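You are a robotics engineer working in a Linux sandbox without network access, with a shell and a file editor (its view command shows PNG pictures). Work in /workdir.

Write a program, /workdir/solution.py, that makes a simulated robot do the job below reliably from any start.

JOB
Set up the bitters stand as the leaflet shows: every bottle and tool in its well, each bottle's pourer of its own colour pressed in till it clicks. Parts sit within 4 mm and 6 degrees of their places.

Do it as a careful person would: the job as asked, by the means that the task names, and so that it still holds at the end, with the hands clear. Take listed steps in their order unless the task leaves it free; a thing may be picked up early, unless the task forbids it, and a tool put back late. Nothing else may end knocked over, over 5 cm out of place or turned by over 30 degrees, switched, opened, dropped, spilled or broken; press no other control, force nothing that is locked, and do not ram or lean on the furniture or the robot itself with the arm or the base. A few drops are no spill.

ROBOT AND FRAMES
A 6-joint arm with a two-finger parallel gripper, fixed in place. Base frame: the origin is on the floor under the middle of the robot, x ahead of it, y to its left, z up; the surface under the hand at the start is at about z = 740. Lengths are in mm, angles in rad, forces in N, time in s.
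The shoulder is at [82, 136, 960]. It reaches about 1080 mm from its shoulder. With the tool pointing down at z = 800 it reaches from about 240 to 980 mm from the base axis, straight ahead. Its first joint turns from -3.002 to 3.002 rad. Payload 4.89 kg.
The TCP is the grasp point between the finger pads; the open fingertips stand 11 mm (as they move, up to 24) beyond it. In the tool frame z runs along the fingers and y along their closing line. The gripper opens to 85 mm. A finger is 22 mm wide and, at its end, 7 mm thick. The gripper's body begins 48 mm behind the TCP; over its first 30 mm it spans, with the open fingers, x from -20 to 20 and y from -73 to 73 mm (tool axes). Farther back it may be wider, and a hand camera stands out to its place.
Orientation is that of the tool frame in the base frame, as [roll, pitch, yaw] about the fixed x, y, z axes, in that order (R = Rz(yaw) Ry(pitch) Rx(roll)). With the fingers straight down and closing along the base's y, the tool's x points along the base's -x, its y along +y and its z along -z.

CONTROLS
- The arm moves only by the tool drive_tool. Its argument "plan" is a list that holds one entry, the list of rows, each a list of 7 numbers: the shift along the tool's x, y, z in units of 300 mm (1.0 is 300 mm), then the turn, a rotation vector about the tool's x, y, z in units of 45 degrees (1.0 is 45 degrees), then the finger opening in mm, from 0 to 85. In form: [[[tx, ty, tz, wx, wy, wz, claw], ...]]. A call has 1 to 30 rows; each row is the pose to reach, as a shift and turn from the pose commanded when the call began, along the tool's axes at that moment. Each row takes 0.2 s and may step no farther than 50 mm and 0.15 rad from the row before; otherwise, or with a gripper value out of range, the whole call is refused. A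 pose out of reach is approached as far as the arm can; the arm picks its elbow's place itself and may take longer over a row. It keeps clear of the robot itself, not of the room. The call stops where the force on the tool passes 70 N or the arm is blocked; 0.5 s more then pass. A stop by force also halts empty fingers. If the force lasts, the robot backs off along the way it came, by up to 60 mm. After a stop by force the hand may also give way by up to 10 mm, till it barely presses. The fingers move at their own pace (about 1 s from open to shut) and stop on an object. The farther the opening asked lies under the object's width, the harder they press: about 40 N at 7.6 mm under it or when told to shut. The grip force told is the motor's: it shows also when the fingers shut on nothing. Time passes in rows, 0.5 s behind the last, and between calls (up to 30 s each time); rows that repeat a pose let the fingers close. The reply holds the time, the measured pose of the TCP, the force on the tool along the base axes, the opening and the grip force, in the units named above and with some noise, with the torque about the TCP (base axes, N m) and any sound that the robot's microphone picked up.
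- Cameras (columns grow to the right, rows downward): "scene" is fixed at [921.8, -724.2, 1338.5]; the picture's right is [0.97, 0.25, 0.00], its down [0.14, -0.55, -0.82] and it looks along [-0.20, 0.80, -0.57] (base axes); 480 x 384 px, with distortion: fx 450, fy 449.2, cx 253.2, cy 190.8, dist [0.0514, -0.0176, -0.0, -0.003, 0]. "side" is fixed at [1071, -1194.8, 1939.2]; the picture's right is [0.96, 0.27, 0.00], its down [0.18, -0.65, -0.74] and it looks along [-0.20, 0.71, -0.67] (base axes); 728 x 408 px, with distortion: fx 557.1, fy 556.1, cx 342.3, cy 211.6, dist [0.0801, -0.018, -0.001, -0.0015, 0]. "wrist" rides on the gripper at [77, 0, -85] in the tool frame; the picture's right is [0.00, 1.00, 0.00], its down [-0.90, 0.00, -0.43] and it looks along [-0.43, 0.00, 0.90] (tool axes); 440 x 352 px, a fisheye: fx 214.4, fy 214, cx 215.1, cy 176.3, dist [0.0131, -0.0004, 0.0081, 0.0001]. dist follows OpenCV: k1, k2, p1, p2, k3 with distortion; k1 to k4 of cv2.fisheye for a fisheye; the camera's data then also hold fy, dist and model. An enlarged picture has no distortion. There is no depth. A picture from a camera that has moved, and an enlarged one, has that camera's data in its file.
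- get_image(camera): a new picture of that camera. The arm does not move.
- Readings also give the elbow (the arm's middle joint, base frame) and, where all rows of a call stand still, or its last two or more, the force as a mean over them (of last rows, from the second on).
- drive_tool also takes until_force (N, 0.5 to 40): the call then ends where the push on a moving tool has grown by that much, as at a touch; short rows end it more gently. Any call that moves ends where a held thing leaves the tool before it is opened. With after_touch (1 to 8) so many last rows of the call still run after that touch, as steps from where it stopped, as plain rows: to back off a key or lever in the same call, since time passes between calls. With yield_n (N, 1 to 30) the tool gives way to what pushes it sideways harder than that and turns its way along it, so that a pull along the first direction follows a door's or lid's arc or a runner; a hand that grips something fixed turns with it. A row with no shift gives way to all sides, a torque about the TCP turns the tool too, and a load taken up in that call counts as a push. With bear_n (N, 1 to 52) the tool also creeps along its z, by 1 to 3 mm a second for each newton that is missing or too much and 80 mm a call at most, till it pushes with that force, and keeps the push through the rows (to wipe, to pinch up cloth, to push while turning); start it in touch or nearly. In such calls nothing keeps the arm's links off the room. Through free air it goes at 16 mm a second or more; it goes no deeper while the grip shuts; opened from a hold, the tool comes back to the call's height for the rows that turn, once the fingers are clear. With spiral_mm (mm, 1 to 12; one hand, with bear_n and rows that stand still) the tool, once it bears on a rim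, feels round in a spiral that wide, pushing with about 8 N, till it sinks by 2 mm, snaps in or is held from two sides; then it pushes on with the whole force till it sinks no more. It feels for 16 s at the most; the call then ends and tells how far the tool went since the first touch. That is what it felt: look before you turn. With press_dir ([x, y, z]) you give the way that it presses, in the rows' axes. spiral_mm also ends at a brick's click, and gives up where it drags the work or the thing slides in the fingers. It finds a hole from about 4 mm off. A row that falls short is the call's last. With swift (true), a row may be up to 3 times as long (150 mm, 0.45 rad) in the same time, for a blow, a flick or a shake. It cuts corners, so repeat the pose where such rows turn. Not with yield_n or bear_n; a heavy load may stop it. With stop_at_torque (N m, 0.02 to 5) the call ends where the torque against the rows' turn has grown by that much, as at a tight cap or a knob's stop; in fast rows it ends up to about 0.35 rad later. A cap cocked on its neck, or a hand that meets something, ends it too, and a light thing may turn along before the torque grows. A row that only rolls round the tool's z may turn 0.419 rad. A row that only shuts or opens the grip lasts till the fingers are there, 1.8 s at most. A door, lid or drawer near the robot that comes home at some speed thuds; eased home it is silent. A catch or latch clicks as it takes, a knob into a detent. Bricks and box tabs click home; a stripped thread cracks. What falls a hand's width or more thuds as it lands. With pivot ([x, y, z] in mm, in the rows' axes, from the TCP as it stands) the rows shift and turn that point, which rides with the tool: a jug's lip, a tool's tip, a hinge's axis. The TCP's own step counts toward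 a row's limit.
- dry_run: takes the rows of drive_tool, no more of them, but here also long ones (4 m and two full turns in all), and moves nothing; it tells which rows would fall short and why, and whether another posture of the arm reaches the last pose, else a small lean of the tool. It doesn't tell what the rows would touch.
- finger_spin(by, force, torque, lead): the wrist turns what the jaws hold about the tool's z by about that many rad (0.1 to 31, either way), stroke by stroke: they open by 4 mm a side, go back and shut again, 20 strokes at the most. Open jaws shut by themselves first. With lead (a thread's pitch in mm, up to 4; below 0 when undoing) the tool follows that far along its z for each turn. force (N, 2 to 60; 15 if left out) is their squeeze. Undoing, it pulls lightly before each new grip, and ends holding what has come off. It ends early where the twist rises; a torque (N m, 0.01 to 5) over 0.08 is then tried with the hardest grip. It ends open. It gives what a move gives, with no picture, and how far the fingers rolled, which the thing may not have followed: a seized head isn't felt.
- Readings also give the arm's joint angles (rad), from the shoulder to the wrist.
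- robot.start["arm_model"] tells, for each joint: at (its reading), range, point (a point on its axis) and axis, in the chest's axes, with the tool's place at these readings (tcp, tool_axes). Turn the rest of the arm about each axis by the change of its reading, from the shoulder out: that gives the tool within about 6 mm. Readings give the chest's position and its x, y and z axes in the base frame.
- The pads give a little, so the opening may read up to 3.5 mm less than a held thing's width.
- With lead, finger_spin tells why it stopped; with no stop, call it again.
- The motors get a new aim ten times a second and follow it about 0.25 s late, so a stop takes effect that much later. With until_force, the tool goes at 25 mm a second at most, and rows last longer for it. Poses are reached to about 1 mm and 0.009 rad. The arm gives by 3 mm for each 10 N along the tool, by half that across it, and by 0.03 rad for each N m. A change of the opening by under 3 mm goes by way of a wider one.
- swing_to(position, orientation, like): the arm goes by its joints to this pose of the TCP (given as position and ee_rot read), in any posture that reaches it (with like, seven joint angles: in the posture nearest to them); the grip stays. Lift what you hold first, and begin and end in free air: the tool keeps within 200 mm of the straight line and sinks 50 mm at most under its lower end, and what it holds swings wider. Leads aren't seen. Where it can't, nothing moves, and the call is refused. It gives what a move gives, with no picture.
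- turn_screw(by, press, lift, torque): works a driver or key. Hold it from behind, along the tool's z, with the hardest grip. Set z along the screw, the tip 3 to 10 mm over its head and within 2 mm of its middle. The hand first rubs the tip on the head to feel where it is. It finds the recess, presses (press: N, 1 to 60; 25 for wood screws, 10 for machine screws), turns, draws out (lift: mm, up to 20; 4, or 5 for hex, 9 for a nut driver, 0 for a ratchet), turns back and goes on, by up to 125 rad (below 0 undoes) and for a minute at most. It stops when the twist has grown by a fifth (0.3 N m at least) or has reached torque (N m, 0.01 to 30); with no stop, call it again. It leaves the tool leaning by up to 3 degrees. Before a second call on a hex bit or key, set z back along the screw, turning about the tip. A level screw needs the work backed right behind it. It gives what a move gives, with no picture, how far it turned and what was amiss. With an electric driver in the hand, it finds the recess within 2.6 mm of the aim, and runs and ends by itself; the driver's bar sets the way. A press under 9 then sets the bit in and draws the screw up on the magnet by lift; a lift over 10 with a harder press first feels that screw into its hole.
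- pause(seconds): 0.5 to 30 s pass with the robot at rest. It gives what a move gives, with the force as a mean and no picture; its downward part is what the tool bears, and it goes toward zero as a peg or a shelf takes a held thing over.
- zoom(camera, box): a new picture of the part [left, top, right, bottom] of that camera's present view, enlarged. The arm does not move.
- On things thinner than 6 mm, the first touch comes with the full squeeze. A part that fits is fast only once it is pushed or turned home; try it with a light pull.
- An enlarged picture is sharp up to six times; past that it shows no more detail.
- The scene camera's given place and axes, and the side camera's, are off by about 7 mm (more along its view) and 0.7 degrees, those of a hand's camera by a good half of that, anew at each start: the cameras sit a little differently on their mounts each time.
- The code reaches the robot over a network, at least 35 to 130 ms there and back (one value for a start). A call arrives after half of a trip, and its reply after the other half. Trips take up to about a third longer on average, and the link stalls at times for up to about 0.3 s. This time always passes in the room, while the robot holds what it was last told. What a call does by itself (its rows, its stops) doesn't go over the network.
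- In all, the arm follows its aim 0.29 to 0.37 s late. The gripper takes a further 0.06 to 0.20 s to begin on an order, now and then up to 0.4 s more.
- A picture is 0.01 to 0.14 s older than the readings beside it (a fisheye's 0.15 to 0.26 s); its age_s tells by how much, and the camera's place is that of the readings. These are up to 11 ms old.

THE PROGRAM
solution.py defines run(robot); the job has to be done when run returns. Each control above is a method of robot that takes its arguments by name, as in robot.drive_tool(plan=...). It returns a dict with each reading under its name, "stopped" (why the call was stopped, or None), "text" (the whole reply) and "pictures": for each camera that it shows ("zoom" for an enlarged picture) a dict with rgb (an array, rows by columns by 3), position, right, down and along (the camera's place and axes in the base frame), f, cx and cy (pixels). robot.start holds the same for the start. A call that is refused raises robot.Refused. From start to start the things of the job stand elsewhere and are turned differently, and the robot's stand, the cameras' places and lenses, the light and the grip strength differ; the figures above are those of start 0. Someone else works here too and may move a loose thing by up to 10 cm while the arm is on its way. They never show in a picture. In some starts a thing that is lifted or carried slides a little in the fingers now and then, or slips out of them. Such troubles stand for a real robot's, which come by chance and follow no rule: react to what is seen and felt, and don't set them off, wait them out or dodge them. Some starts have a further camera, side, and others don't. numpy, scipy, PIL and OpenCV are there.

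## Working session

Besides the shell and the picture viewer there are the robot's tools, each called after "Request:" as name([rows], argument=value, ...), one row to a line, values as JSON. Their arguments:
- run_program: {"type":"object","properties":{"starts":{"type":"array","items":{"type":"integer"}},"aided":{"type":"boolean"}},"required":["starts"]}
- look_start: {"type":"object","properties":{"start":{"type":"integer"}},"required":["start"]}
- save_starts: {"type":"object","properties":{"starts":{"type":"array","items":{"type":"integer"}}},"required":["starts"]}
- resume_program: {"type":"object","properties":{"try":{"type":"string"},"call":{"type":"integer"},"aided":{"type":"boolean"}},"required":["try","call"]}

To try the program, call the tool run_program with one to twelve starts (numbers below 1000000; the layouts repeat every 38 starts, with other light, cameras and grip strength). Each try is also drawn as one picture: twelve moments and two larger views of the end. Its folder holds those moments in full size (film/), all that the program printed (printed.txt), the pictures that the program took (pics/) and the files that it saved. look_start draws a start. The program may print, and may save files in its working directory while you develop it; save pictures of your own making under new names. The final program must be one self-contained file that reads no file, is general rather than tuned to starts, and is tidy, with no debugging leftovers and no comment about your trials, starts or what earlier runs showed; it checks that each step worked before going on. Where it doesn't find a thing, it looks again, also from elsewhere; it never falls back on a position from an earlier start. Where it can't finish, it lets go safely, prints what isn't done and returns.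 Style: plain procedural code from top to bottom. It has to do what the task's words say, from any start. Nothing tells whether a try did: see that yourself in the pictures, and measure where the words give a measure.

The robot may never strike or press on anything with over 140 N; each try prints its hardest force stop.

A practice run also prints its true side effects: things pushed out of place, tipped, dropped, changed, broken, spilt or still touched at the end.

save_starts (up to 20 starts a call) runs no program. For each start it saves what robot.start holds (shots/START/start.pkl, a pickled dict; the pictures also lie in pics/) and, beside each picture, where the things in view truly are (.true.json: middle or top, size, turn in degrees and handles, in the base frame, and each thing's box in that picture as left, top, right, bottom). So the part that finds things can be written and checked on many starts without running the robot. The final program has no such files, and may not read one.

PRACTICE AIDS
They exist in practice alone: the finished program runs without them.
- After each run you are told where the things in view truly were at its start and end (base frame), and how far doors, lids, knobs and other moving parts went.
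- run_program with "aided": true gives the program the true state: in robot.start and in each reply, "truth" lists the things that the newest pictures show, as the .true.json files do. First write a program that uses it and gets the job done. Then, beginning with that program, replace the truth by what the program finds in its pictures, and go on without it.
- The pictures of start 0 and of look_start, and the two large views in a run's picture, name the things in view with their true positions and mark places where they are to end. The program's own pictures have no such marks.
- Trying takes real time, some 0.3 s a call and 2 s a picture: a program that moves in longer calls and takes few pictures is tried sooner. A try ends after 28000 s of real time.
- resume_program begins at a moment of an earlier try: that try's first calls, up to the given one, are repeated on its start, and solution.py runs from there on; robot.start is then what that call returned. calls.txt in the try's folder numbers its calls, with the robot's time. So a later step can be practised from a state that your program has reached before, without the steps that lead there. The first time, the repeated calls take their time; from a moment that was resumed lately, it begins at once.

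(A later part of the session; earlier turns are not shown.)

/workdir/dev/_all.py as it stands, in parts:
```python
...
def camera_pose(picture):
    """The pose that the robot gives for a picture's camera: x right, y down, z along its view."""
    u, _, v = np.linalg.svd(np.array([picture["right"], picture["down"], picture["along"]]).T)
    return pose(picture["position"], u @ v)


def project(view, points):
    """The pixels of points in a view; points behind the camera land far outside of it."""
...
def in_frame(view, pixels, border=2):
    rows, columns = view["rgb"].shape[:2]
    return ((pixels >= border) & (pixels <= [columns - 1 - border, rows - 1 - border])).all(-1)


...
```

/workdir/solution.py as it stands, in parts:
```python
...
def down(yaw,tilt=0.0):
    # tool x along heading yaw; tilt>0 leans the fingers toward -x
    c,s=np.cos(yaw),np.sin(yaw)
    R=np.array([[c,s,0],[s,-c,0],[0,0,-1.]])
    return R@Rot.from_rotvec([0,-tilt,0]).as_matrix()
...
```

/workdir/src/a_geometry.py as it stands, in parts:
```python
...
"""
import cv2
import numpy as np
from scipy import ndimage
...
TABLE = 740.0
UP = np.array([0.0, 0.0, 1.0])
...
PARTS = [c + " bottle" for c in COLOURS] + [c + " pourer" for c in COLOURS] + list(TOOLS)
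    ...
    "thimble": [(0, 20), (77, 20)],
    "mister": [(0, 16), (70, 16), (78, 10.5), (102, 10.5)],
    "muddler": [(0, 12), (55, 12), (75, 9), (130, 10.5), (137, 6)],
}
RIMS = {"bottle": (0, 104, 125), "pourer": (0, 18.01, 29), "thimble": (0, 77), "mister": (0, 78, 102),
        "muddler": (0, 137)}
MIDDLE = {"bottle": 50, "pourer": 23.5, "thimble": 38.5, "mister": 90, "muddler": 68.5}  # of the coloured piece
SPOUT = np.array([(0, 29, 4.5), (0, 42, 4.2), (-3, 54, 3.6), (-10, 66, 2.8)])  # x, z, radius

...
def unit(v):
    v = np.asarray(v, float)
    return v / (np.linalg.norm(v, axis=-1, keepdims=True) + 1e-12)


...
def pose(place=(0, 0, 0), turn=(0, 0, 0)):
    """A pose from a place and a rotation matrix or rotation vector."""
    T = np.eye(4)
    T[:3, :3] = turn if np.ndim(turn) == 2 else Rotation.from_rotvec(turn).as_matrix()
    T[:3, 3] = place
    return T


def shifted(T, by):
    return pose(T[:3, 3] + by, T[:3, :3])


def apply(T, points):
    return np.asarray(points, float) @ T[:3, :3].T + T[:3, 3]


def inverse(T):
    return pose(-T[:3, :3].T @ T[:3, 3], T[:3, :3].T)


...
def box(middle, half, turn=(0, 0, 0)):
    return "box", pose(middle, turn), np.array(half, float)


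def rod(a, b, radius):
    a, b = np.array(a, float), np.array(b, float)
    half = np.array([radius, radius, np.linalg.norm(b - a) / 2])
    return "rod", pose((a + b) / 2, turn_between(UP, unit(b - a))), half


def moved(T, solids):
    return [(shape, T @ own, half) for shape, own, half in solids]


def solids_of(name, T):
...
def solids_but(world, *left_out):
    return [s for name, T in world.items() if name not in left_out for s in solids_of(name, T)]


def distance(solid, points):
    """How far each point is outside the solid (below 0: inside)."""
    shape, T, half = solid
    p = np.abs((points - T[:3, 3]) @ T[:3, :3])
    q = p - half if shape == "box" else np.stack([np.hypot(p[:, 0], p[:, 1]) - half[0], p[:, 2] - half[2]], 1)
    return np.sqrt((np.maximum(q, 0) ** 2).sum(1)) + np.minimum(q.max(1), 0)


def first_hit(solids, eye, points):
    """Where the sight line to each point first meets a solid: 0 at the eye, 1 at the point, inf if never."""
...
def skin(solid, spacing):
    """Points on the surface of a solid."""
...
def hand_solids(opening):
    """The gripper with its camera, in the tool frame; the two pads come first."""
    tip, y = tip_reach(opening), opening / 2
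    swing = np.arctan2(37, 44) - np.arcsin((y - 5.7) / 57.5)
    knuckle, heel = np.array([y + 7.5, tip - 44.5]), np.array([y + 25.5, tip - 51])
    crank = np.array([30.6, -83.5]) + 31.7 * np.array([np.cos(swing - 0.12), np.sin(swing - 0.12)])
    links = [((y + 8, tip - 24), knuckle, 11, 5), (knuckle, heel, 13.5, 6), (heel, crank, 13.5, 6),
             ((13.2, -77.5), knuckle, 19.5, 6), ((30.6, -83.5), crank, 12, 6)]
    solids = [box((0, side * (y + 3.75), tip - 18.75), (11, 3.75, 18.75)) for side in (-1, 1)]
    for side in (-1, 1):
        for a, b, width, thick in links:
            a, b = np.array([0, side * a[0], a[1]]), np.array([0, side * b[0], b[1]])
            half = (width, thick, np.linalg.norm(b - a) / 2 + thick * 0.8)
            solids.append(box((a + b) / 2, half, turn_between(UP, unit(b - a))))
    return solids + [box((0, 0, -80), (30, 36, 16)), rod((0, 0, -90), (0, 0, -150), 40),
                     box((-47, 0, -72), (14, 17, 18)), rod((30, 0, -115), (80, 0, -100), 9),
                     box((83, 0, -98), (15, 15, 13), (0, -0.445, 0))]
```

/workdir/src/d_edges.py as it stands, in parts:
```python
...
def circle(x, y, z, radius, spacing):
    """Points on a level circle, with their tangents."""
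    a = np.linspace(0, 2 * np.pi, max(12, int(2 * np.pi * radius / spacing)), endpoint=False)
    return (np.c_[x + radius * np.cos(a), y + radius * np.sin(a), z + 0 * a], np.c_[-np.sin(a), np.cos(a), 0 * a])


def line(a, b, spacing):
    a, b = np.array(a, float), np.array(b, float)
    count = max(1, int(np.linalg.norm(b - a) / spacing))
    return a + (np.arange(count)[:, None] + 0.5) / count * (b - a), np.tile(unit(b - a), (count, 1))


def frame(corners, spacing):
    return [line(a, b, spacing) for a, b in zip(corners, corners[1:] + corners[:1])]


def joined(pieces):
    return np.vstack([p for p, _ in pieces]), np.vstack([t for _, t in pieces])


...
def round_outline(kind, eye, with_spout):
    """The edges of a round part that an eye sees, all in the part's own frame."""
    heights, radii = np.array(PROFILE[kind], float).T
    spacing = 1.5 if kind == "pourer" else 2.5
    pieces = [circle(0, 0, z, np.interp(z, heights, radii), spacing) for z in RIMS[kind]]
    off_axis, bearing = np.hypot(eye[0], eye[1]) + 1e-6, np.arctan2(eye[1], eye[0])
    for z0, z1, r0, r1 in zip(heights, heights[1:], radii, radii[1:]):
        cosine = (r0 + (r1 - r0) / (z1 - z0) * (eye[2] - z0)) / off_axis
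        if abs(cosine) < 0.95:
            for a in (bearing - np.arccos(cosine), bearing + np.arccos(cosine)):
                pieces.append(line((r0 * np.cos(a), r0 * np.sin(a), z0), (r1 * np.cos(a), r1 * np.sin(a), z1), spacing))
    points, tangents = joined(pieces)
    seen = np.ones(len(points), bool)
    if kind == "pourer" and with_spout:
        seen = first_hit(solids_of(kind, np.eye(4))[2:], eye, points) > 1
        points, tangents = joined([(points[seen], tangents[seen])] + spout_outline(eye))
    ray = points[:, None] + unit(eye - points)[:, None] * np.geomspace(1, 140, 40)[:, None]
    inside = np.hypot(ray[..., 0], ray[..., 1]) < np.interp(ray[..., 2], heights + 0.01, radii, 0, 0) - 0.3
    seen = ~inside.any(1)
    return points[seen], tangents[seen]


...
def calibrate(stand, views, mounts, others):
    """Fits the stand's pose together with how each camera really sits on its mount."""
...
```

View /workdir/v/a.png

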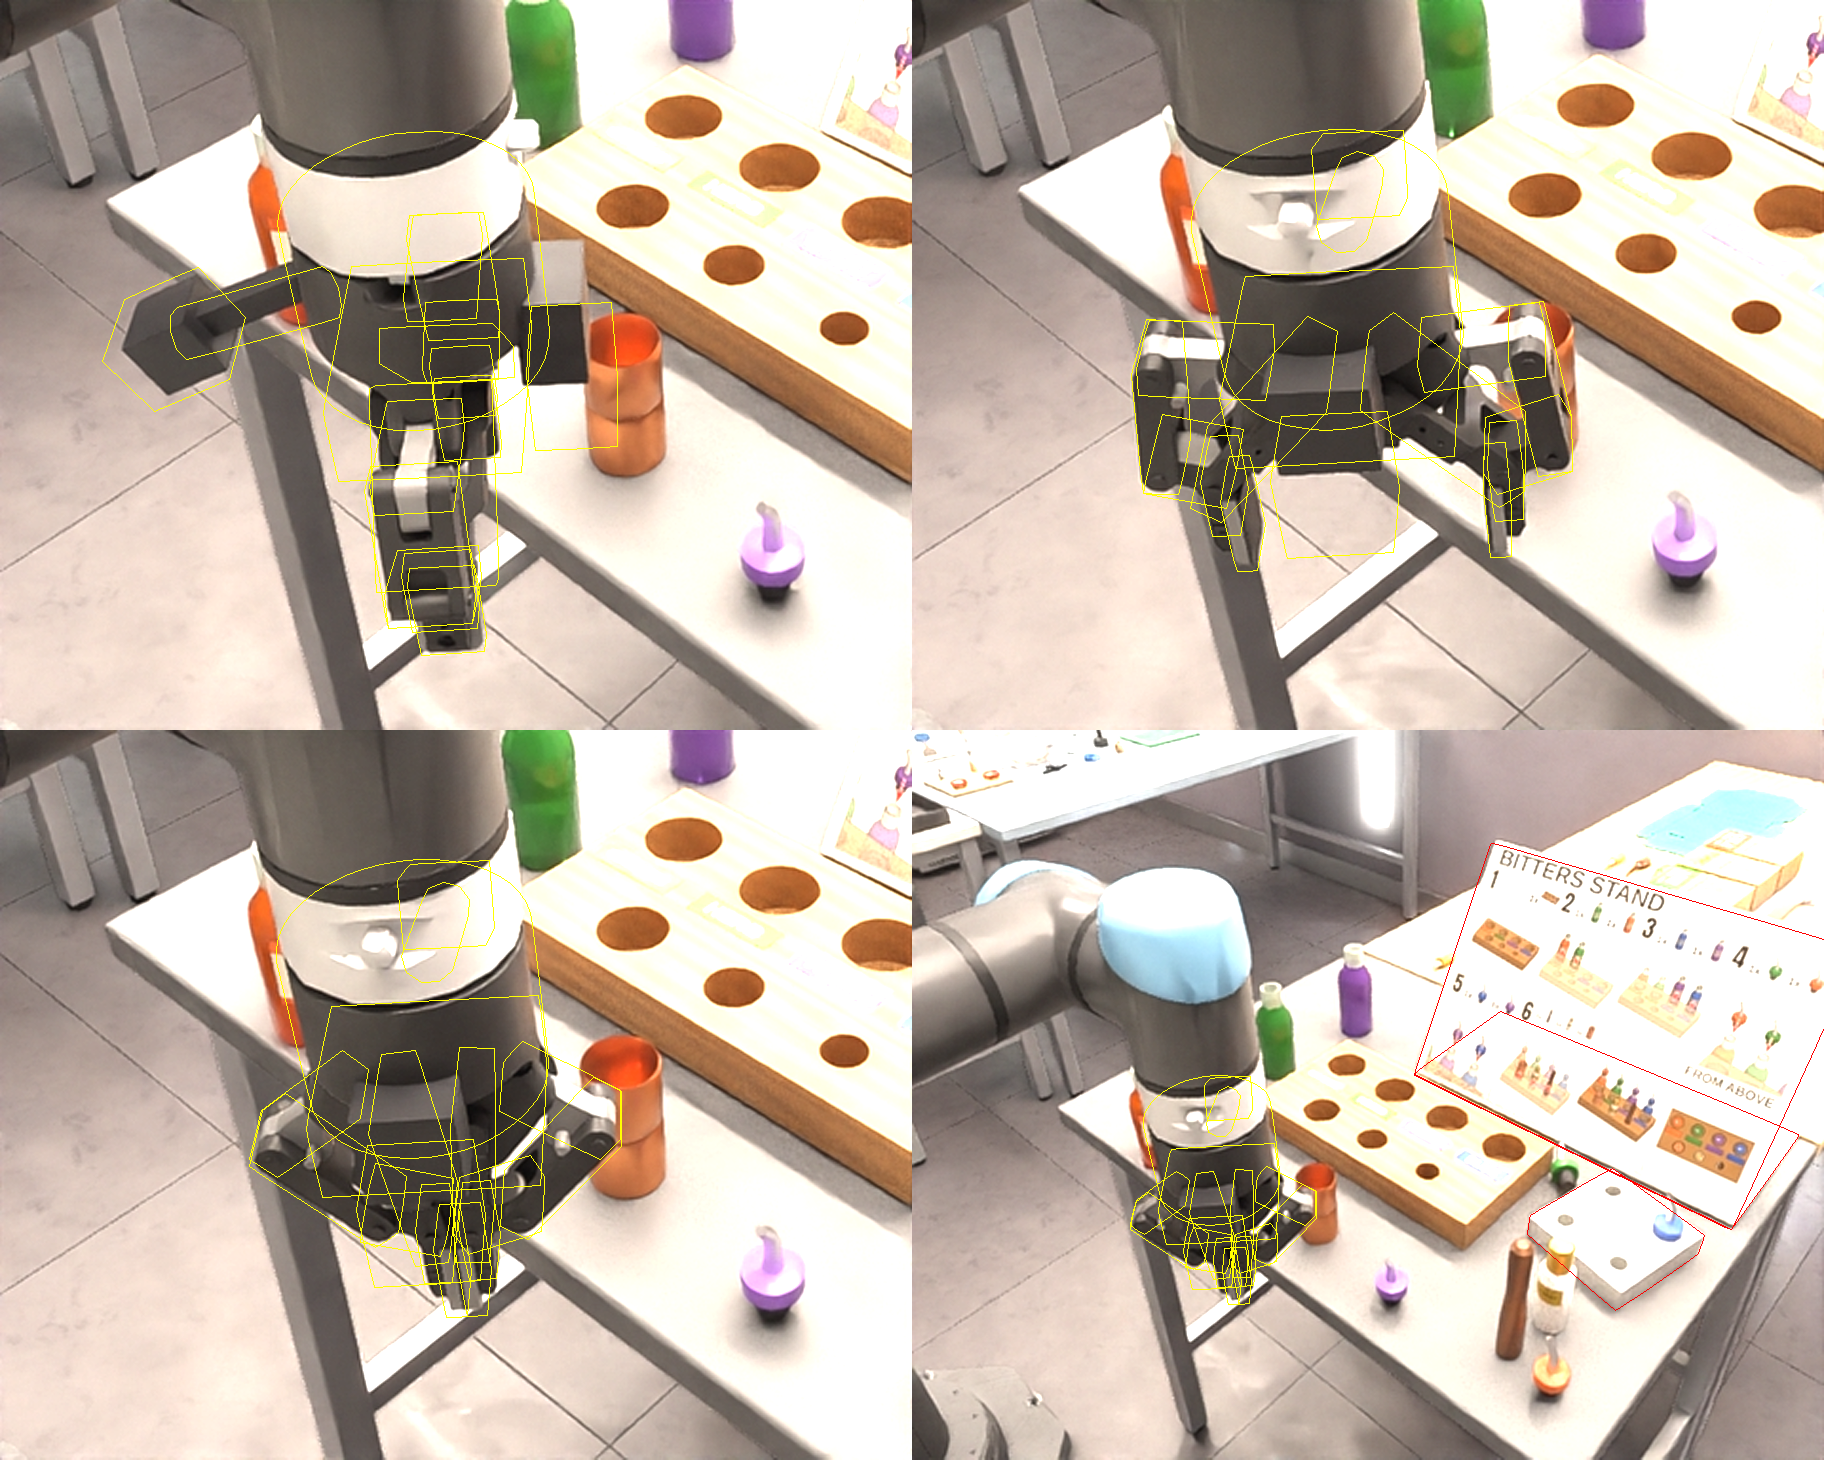

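```bash
cd /workdir; python3 - <<'E'
import re
s=open('src/a_geometry.py').read()
a=s.index("    return solids + [box((0, 0, -80)")
s=s[:a]+'''    return solids + [box((0, 0, -80), (22, 38, 16)), rod((0, 0, -88), (0, 0, -150), 39),
                     box((-39, 0, -97), (12, 18, 19)), rod((30, 0, -115), (80, 0, -100), 8),
                     box((83, 0, -98), (13, 13, 12), (0, -0.445, 0))]


@functools.cache
def hand_skin(opening):
    solids = hand_solids(opening)
    return np.vstack([skin(s, 4) for s in solids[:2]] + [skin(s, 9) for s in solids[2:]])


def tool_pose(place, yaw, tilt=0.0):
    """Fingers down and closing level, the camera on the side of yaw; tilt swings the body to that side."""
    c, s = np.cos(yaw), np.sin(yaw)
    return pose(place, np.array([[c, s, 0], [s, -c, 0], [0, 0, -1]])) @ pose(turn=(0, -tilt, 0))


# ---------------------------------------------------------------- the arm

SHOULDER = np.array([60.0, 0.0, 960.0])
UPPER_ARM, FOREARM, SIDE_STEP, WRIST_STEP, HAND = 425.0, 392.0, 134.0, 100.0, 242.1


def arm_points(q):
    """Elbow, the two wrist centres, the arm's side direction and the tool's pose for the angles
    (base, shoulder, elbow, slope of the wrist link, wrist, roll)."""
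    out, side = np.array([np.cos(q[0]), np.sin(q[0]), 0]), np.array([-np.sin(q[0]), np.cos(q[0]), 0])
    elbow = SHOULDER + SIDE_STEP * side + UPPER_ARM * (np.sin(q[1]) * out + np.cos(q[1]) * UP)
    inner = elbow + FOREARM * (np.sin(q[1] + q[2]) * out + np.cos(q[1] + q[2]) * UP)
    link = np.cos(q[3]) * out + np.sin(q[3]) * UP
    outer = inner + WRIST_STEP * link
    z = np.cos(q[4]) * side + np.sin(q[4]) * np.cross(side, link)
    x = -np.cos(q[5]) * link - np.sin(q[5]) * np.cross(z, link)
    return elbow, inner, outer, side, pose(outer + HAND * z, np.c_[x, np.cross(z, x), z])


def angles_for(T, spare=0.0):
    """The angles of arm_points that reach a pose with room to spare, or None."""
    x, z = T[:3, 0], T[:3, 2]
    outer = T[:3, 3] - HAND * z - SHOULDER
    if np.hypot(outer[0], outer[1]) < 200 + 40 * spare:
        return None
    base = np.arctan2(outer[1], outer[0]) - np.arcsin(SIDE_STEP / np.hypot(outer[0], outer[1]))
    out, side = np.array([np.cos(base), np.sin(base), 0]), np.array([-np.sin(base), np.cos(base), 0])
    link = unit(np.cross(z, side))
    inner = outer - WRIST_STEP * link
    r, h = inner @ out, inner[2]
    bend = np.arccos(np.clip((r * r + h * h - UPPER_ARM ** 2 - FOREARM ** 2) / (2 * UPPER_ARM * FOREARM), -1, 1))
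    shoulder = np.arctan2(r, h) - np.arctan2(FOREARM * np.sin(bend), UPPER_ARM + FOREARM * np.cos(bend))
    q = np.array([base, shoulder, bend, np.arctan2(link[2], link @ out), np.arccos(z @ side),
                  np.arctan2(np.cross(x, link) @ z, -link @ x)])
    fits = (0.15 + 0.15 * spare < bend < 2.6 - 0.1 * spare and abs(q[3]) < 1.4 - 0.1 * spare
            and abs(q[4] - np.pi / 2) < 1.2 - 0.1 * spare and abs(q[5]) < 3.04 - 0.06 * spare)
    return q if fits else None


def arm_solids(q):
    elbow, inner, outer, side, T = arm_points(q)
    link, z = unit(outer - inner), T[:3, 2]
    return [rod(outer - 60 * z, outer + 95 * z, 45), rod(inner - 60 * link, outer, 45),
            rod(inner - 190 * side, inner, 45), rod(elbow - 127 * side, inner - 127 * side, 50),
            rod(SHOULDER + SIDE_STEP * side, elbow, 62)]


def clearance(T, points, solids, limit=40.0):
    """The least distance, up to limit, between points that ride with the tool and the solids or the table."""
    points = apply(T, points)
    low, high = points.min(0), points.max(0)
    least = min(limit, low[2] - TABLE + 6)
    for solid in solids:
        span = np.abs(solid[1][:3, :3]) @ solid[2] + least
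        near = (np.abs(points - solid[1][:3, 3]) < span).all(1) if (
            (solid[1][:3, 3] - span < high) & (solid[1][:3, 3] + span > low)).all() else None
        if near is not None and near.any():
            least = min(least, distance(solid, points[near]).min())
        if least < 0:
            break
    return least


def arm_is_clear(q, solids):
    """Whether the wrist and forearm keep well off the solids and the table."""
    for _, T, half in arm_solids(q)[:4]:
        spine = T[:3, 3] + np.linspace(-1, 1, int(half[2] / 12))[:, None] * (half[2] - 15) * T[:3, 2]
        if spine[:, 2].min() < TABLE + half[0] + 20:
            return False
        if clearance(np.eye(4), spine, solids, half[0] + 20) < half[0] + 18:
            return False
    return True
'''
s=s.replace("import cv2\n","import functools\n\nimport cv2\n")
s=s.replace("(0, 29, 4.5), (0, 42, 4.2), (-3, 54, 3.6), (-10, 66, 2.8)","(0, 29, 4.5), (0, 42, 4.2), (-3, 54, 3.6), (-9, 64.5, 2.8)")
s=s.replace('[(0, 16), (70, 16), (78, 10.5), (102, 10.5)]','[(0, 16), (70, 16), (76, 11), (101, 11), (102, 10)]').replace('(0, 78, 102)','(0, 76, 102)')
open('src/a_geometry.py','w').write(s)
s=open('src/d_edges.py').read()
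a=s.index("    for z0, z1, r0, r1 in zip(heights"); b=s.index("    points, tangents = joined(pieces)\n    seen = np.ones")
s=s[:a]+'''    slopes = np.diff(radii) / np.diff(heights)
    cosines = (radii[:-1] + slopes * (eye[2] - heights[:-1])) / off_axis  # where each cone turns from the eye
    for z0, z1, r0, r1, cosine in zip(heights, heights[1:], radii, radii[1:], cosines):
        if abs(cosine) < 0.95:
            for a in (bearing - np.arccos(cosine), bearing + np.arccos(cosine)):
                x, y = np.cos(a), np.sin(a)
                pieces.append(line((r0 * x, r0 * y, z0), (r1 * x, r1 * y, z1), spacing))
    for z, r, below, above in zip(heights[1:], radii[1:], cosines, cosines[1:]):
        if z not in RIMS[kind]:
            points, tangents = circle(0, 0, z, r, spacing)
            facing = points[:, :2] @ eye[:2] / (r * off_axis)
            on_edge = (facing > below) != (facing > above)
            pieces.append((points[on_edge], tangents[on_edge]))
'''+s[b:]
open('src/d_edges.py','w').write(s)
E
cat > src/e_motion.py <<'E'


# ---------------------------------------------------------------- moving

def take_readings(job, reply):
    job["tcp"] = pose(reply["position"], Rotation.from_euler("xyz", reply["ee_rot"]).as_matrix())
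    job["width"], job["reply"] = reply["gripper_width"], reply
    job["force"] = np.array(reply.get("mean force") or reply["force"], float)


def blend(A, B, share):
    turn = Rotation.from_matrix(A[:3, :3].T @ B[:3, :3]).as_rotvec()
    return pose(A[:3, 3] + share * (B[:3, 3] - A[:3, 3]), A[:3, :3] @ pose(turn=share * turn)[:3, :3])


def gap(A, B):
    """The distance and the angle between two poses."""
    cosine = (np.trace(A[:3, :3].T @ B[:3, :3]) - 1) / 2
    return np.linalg.norm(A[:3, 3] - B[:3, 3]), np.arccos(np.clip(cosine, -1, 1))


def drive(job, path, step=40.0, rest=2, **options):
    """Takes the tool through the poses, at most step mm a row. Returns why it stopped early, or None."""
    poses, last = [], job["aim"]
    for T in path:
        far, angle = gap(last, T)
        count = max(1, int(np.ceil(max(far / step, angle / 0.13))))
        poses += [blend(last, T, (k + 1) / count) for k in range(count)]
        last = T
    poses += [last] * rest
    while poses:
        batch, poses = (poses, []) if len(poses) <= 22 else (poses[:18], poses[18:])
        steps = [inverse(job["aim"]) @ T for T in batch]
        rows = [(T[:3, 3] / 300).tolist() + (Rotation.from_matrix(T[:3, :3]).as_rotvec() / (np.pi / 4)).tolist()
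                + [float(job["claw"])] for T in steps]
        reply = job["robot"].drive_tool(plan=[rows], **options)
        take_readings(job, reply)
        job["heard"] += [text for text in reply["text"].splitlines() if text.startswith("heard")]
        if reply["stopped"] or "bear_n" in options:
            job["aim"] = job["tcp"]
            return reply["stopped"]
        job["aim"] = batch[-1]
    if np.linalg.norm(job["force"] - [0, 0, np.clip(job["force"][2], -3, 0)]) < 2:
        job["aim"] = blend(job["aim"], job["tcp"], 0.3 if gap(job["aim"], job["tcp"])[0] < 3.5 else 1.0)
    return None


def set_claw(job, opening):
    rows = 3 + int(abs(min(opening, 85) - job["width"]) / 15)
    job["claw"] = opening
    drive(job, [], rest=rows)


def settle(job, goal, point=(0, 0, 0), tolerance=0.5):
    """Nudges the tool till a point that rides with it stands where it would at the goal, seen from above."""
    for attempt in range(10):
        error = apply(goal, point) - apply(job["tcp"], point)
        if np.hypot(error[0], error[1]) < tolerance + 0.04 * attempt and abs(error[2]) < 1.2:
            return
        if drive(job, [shifted(job["aim"], error * (0.9 if attempt < 2 else 0.6))], rest=1):
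            return


def load_points(job):
    """Points on the hand and on what it holds, in the tool frame."""
    points = hand_skin(round(job["width"]))
    if job["held"]:
        points = np.vstack([points] + [skin(s, 6) for s in solids_of(job["held"], job["in_hand"])])
    return points


def obstacles(job):
    return solids_but(job["world"], job["held"])


def swing(A, B):
    """Poses from A to B with all joints turning evenly, or None."""
    qa, qb = angles_for(A), angles_for(B)
    if qa is None or qb is None:
        return None
    far, angle = gap(A, B)
    count = int(max(far / 18, angle / 0.11, abs(qa[5] - qb[5]) / 0.11)) + 1
    return [arm_points(qa + (qb - qa) * (k + 1) / count)[4] for k in range(count - 1)] + [B]


def straight(A, B, spacing=12):
    count = int(gap(A, B)[0] / spacing) + 1
    return [blend(A, B, (k + 1) / count) for k in range(count)]


def is_clear(path, points, solids, margin, with_arm=True):
    for T in path[::-1]:
        q = angles_for(T)
        if q is None or clearance(T, points, solids, margin + 1) < margin:
            return False
    return not with_arm or all(arm_is_clear(angles_for(T), solids) for T in path[::-3])


def route(job, goal, margin=18.0):
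    """The lowest clear way to a pose: up, across and down. Returns its poses, or None."""
    start, points, solids = job["aim"], load_points(job), obstacles(job)
    for height in np.arange(max(start[2, 3], goal[2, 3]), 1230, 20):
        A, B = shifted(start, (height - start[2, 3]) * UP), shifted(goal, (height - goal[2, 3]) * UP)
        for pull in (0, 60, 140):
            if pull and height < 980:
                break
            via = [shifted(T, -pull * unit(T[:3, 3] * [1, 1, 0])) for T in (A, B)] if pull else []
            legs = [swing(a, b) for a, b in zip([A] + via, via + [B])]
            if None in legs:
                continue
            across = [T for leg in legs for T in leg]
            if is_clear(across, points, solids, margin):
                if all(is_clear(straight(low, high), points, solids, min(6.0, clearance(low, points, solids) - 1))
                       for low, high in ((start, A), (goal, B))):
                    return [A] + across[1::2] + [B, goal]
    return None


def travel(job, goal):
    """Goes to a pose in free air. Returns whether it got there."""
    path = route(job, goal)
    if path is None:
        return False
    drive(job, path, step=30 if job["held"] else 42, rest=3)
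    return gap(job["tcp"], goal)[0] < 8


# ---------------------------------------------------------------- taking pictures

def make_view(job, camera, picture):
    view = dict(picture, camera=camera, given=camera_pose(picture))
    view["pose"] = view["given"] @ job["mounts"][camera]
    view["lab"] = cv2.cvtColor(picture["rgb"].astype(np.float32) / 255, cv2.COLOR_RGB2Lab)
    view["tcp"] = view["given"] @ inverse(job["eye"]) if camera == "wrist" else job["tcp"]
    hand, q = moved(view["tcp"], hand_solids(job["width"])), angles_for(job["tcp"])
    view["robot"] = hand[:-3] if camera == "wrist" else hand + (arm_solids(q) if q is not None else [])
    return view


def lens_at(job, camera, tcp):
    """A camera's data for the tool at a pose, with no picture taken."""
    lens = dict(job["lenses"][camera])
    lens["pose"] = (tcp @ job["eye"] if camera == "wrist" else camera_pose(lens)) @ job["mounts"][camera]
    return lens


def picture(job, camera):
    return make_view(job, camera, job["robot"].get_image(camera=camera)["pictures"][camera])


def close_up(job, camera, points, border=0.0):
    """An enlarged picture that holds the points and a border of so many mm; None if they are out of view."""
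    lens = lens_at(job, camera, job["tcp"])
    pixels = project(lens, points)
    pixels = pixels[in_frame(lens, pixels, -40)]
    if not len(pixels):
        return None
    rows, columns = lens["rgb"].shape[:2]
    middle = (pixels.min(0) + pixels.max(0)) / 2
    half = np.ptp(pixels, axis=0) / 2 + border * lens["f"] / np.linalg.norm(np.mean(points, 0) - lens["pose"][:3, 3])
    half = np.maximum(half, 36)
    low = np.clip(middle - half, 0, [columns - 40, rows - 40])
    high = np.clip(middle + half, low + 40, [columns, rows])
    reply = job["robot"].zoom(camera=camera, box=[int(v) for v in (*low, *high)])
    return make_view(job, camera, reply["pictures"]["zoom"])


def points_of(name, T):
    return np.vstack([skin(solid, 8 if name in PARTS else 30) for solid in solids_of(name, T)])


def viewpoints(job, name, target, seen_from=()):
    """Clear tool poses for the hand camera to see a part's points from, best first; the directions in
    seen_from are shunned."""
    middle, here = target.mean(0), angles_for(job["tcp"])
    others, options = solids_but(job["world"], name), []
    for yaw in np.arange(0, 2 * np.pi, np.pi / 6):
        for tilt, slant in ((0, 0.15), (0, 0.45), (0.3, 0.3), (0.55, 0.2)):
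            for far in (190, 240, 300, 360):
                far += np.ptp(target[:, 2]) / 2
                T = tool_pose((0, 0, 0), yaw, tilt)
                way = T[:3, :3] @ [-np.sin(slant), 0, np.cos(slant)]
                T[:3, 3] = middle - far * way - T[:3, :3] @ job["eye"][:3, 3]
                q = angles_for(T, 1)
                if q is not None:
                    cost = far / 100 + 2 * abs(tilt + slant - 0.45) + tilt
                    cost += 0.15 * abs(q[5] - here[5]) if here is not None else 0
                    cost += sum(5 * max(0, 0.7 - np.arccos(np.clip(way @ other, -1, 1))) for other in seen_from)
                    cost += 8 * np.mean(first_hit(others, apply(T, job["eye"][:3, 3]), target[::5]) < 0.99)
                    options.append((cost, T))
    points, solids = load_points(job), obstacles(job)
    for _, T in sorted(options, key=lambda option: option[0]):
        if is_clear([T], points, solids, 25):
            yield T


def begin(robot):
    start = robot.start
    job = {"robot": robot, "world": {}, "held": None, "heard": [], "claw": 85.0, "lenses": start["pictures"],
           "mounts": {camera: np.eye(4) for camera in start["pictures"]}}
    take_readings(job, start)
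    job["aim"] = job["tcp"]
    job["eye"] = inverse(job["tcp"]) @ camera_pose(start["pictures"]["wrist"])
    return job


def survey_poses(stand):
    """Poses above everything, from which the hand camera sees the stand and all around it from four sides."""
    along = stand[:3, 0]
    front = np.cross(UP, along) * -np.sign(np.cross(UP, along) @ stand[:3, 3])
    poses = []
    for a, f, side in ((0, 130, front), (260, 50, along + front), (0, -40, -front), (-260, 50, front - along)):
        place = (stand[:3, 3] + a * along + f * front - 77 * unit(side)) * [1, 1, 0] + (TABLE + 315) * UP
        options = [tool_pose(place - pull * unit(place * [1, 1, 0]), np.arctan2(side[1], side[0]) + turn)
                   for pull in range(0, 400, 20) for turn in (0, 0.35, -0.35)]
        poses += [T for T in options if angles_for(T, 1) is not None][:1]
    return sorted(poses, key=lambda T: angles_for(T)[5])
E
cat > dev/aid.py <<'E'


# ---- development only
import pickle
_N={'bitters stand':'stand','thimble measure':'thimble','citrus mister':'mister','wooden muddler':'muddler','bitters leaflet':'leaflet','pourer block':'block'}
LOG=[]; TRUTH={}
def _note(r):
    for t in r.get('truth') or []:
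        n=_N.get(t['name'],t['name'].replace('small ',''))
        if n in PARTS or n in ('stand','block','leaflet'): TRUTH[n]=t
    return r
class Spy:
    def __init__(s,r): s.r=r; s.start=_note(r.start); s.Refused=r.Refused
    def __getattr__(s,k):
        f=getattr(s.r,k); return lambda **kw:_note(f(**kw))
def true_pose(t):
    T=pose((0,0,0),(0,0,np.radians(t['yaw']))); T[:3,3]=np.array(t['centre'])-[0,0,t['size'][2]/2]
    if not t['tilt']: T[2,3]=t['foot_top_z'][0]
    return T
def keep(job,v,tag):
    if v is not None: LOG.append(dict({k:x for k,x in v.items() if k not in('lab','classes')},tag=tag,truth=dict(TRUTH),width=job['width'],t=job['reply']['t']))
    return v
E
cat > dev/collect.py <<'E'
def run(robot):
    job=begin(Spy(robot))
    for c in job['lenses']: keep(job,make_view(job,c,job['lenses'][c]),'start')
    stand=true_pose(TRUTH['stand'])
    drive(job,[shifted(job['aim'],max(0,TABLE+315-job['aim'][2,3])*UP)])
    area=apply(stand,[(x,y,z) for x in (-420,0,420) for y in (-200,200) for z in (0,100)])
    V=[]
    for k,T in enumerate(survey_poses(stand)):
        print(travel(job,T),np.round(angles_for(job['tcp']),2),job['reply']['joint angles'])
        V.append(keep(job,close_up(job,'wrist',points_of('stand',stand),25),'stand')); keep(job,picture(job,'wrist'),'survey')
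        if k in (0,3):
            V.append(keep(job,close_up(job,'scene',points_of('stand',stand),30),'stand')); keep(job,picture(job,'scene'),'survey')
    W={n:true_pose(t) for n,t in TRUTH.items()}
    st,sh=calibrate(stand,V,job['mounts'],solids_but(W,'stand')); print(st[:3,3]-stand[:3,3],sh,sorted(W))
    if 'leaflet' not in W: print('no leaflet')
    job['world']=W
    for n in PARTS:
        if n not in W or 'leaflet' not in W: continue
        seen=[]
        for k in range(2 if 'pourer' in n or n in ('orange bottle','mister') else 1):
            P=points_of(n,W[n])
            for T in viewpoints(job,n,P,seen):
                if travel(job,T): break
            v=keep(job,close_up(job,'wrist',P,22),n); seen.append(unit(P.mean(0)-v['pose'][:3,3]))
            if k==0 and n in('green bottle','green pourer','muddler'): keep(job,picture(job,'wrist'),'near')
    pickle.dump(dict(log=LOG,mounts=job['mounts'],stand=st),open('log.pkl','wb'))
E
cat src/[a-y]_*.py dev/aid.py dev/collect.py > solution.py; python3 -c "import solution"
```

```text
(no output)
```

Request:
run_program(starts=[0], aided=true)

```text
start 0: the program ran to its end; ended at 122 s after 63 calls; force stops 0; side effects: none; picture: runs/008_start0/film.png
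truly, at the start (base frame, mm): bitters stand middle [784.0, 81.0, 760.0], turned -43.0 degrees; small orange bottle middle [557.0, 107.0, 802.0], turned 179.0 degrees; small green bottle middle [545.0, 211.0, 802.0], turned -42.0 degrees; small purple bottle middle [625.0, 57.0, 802.0], turned -42.0 degrees; small blue bottle middle [472.0, 158.0, 802.0], turned -156.0 degrees; thimble measure middle [818.0, -175.0, 778.0], turned 54.0 degrees; citrus mister middle [959.0, -207.0, 791.0], turned -46.0 degrees; wooden muddler middle [847.0, -242.0, 808.0], turned 142.0 degrees; orange pourer middle [769.0, -134.0, 773.0], turned 13.0 degrees; green pourer middle [908.0, -163.0, 773.0], turned -78.0 degrees; purple pourer middle [908.0, -56.0, 759.0], turned 157.0 degrees; blue pourer middle [898.0, -293.0, 773.0], turned -132.0 degrees
truly, at the end (base frame, mm): bitters stand middle [784.0, 81.0, 760.0], turned -43.0 degrees; small orange bottle middle [557.0, 107.0, 802.0], turned 179.0 degrees; small green bottle middle [545.0, 211.0, 802.0], turned -42.0 degrees; small purple bottle middle [625.0, 57.0, 802.0], turned -42.0 degrees; small blue bottle middle [472.0, 158.0, 802.0], turned -156.0 degrees; thimble measure middle [818.0, -175.0, 778.0], turned 54.0 degrees; citrus mister middle [959.0, -207.0, 791.0], turned -46.0 degrees; wooden muddler middle [847.0, -242.0, 808.0], turned 142.0 degrees; orange pourer middle [769.0, -134.0, 773.0], turned 13.0 degrees; green pourer middle [908.0, -163.0, 773.0], turned -78.0 degrees; purple pourer middle [908.0, -56.0, 759.0], turned 157.0 degrees; blue pourer middle [898.0, -293.0, 773.0], turned -132.0 degrees; pourer block middle [990.0, -106.0, 753.0], turned -45.0 degrees; bitters leaflet middle [1021.0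, 123.0, 873.0], turned -45.0 degrees
True [-0.22  0.96  0.38  0.    1.57 -1.83] [-0.223, 0.956, 0.0, 0.375, 1.333, 1.574, -1.829]
True [-0.13  0.45  1.24  0.    1.57 -0.96] [-0.134, 0.45, 0.0, 1.236, 1.688, 1.569, -0.956]
True [ 0.15  0.28  1.47 -0.    1.57  0.11] [0.15, 0.284, 0.0, 1.468, 1.751, 1.566, 0.113]
True [-0.12  0.48  1.18 -0.    1.57  2.2 ] [-0.119, 0.485, 0.0, 1.18, 1.663, 1.567, 2.199]
[0.64883162 0.48276087 0.        ] {'wrist': np.float64(0.9980670103092784), 'scene': np.float64(0.3157894736842105)} ['block', 'blue bottle', 'blue pourer', 'green bottle', 'green pourer', 'leaflet', 'mister', 'muddler', 'orange bottle', 'orange pourer', 'purple bottle', 'purple pourer', 'stand', 'thimble']
```

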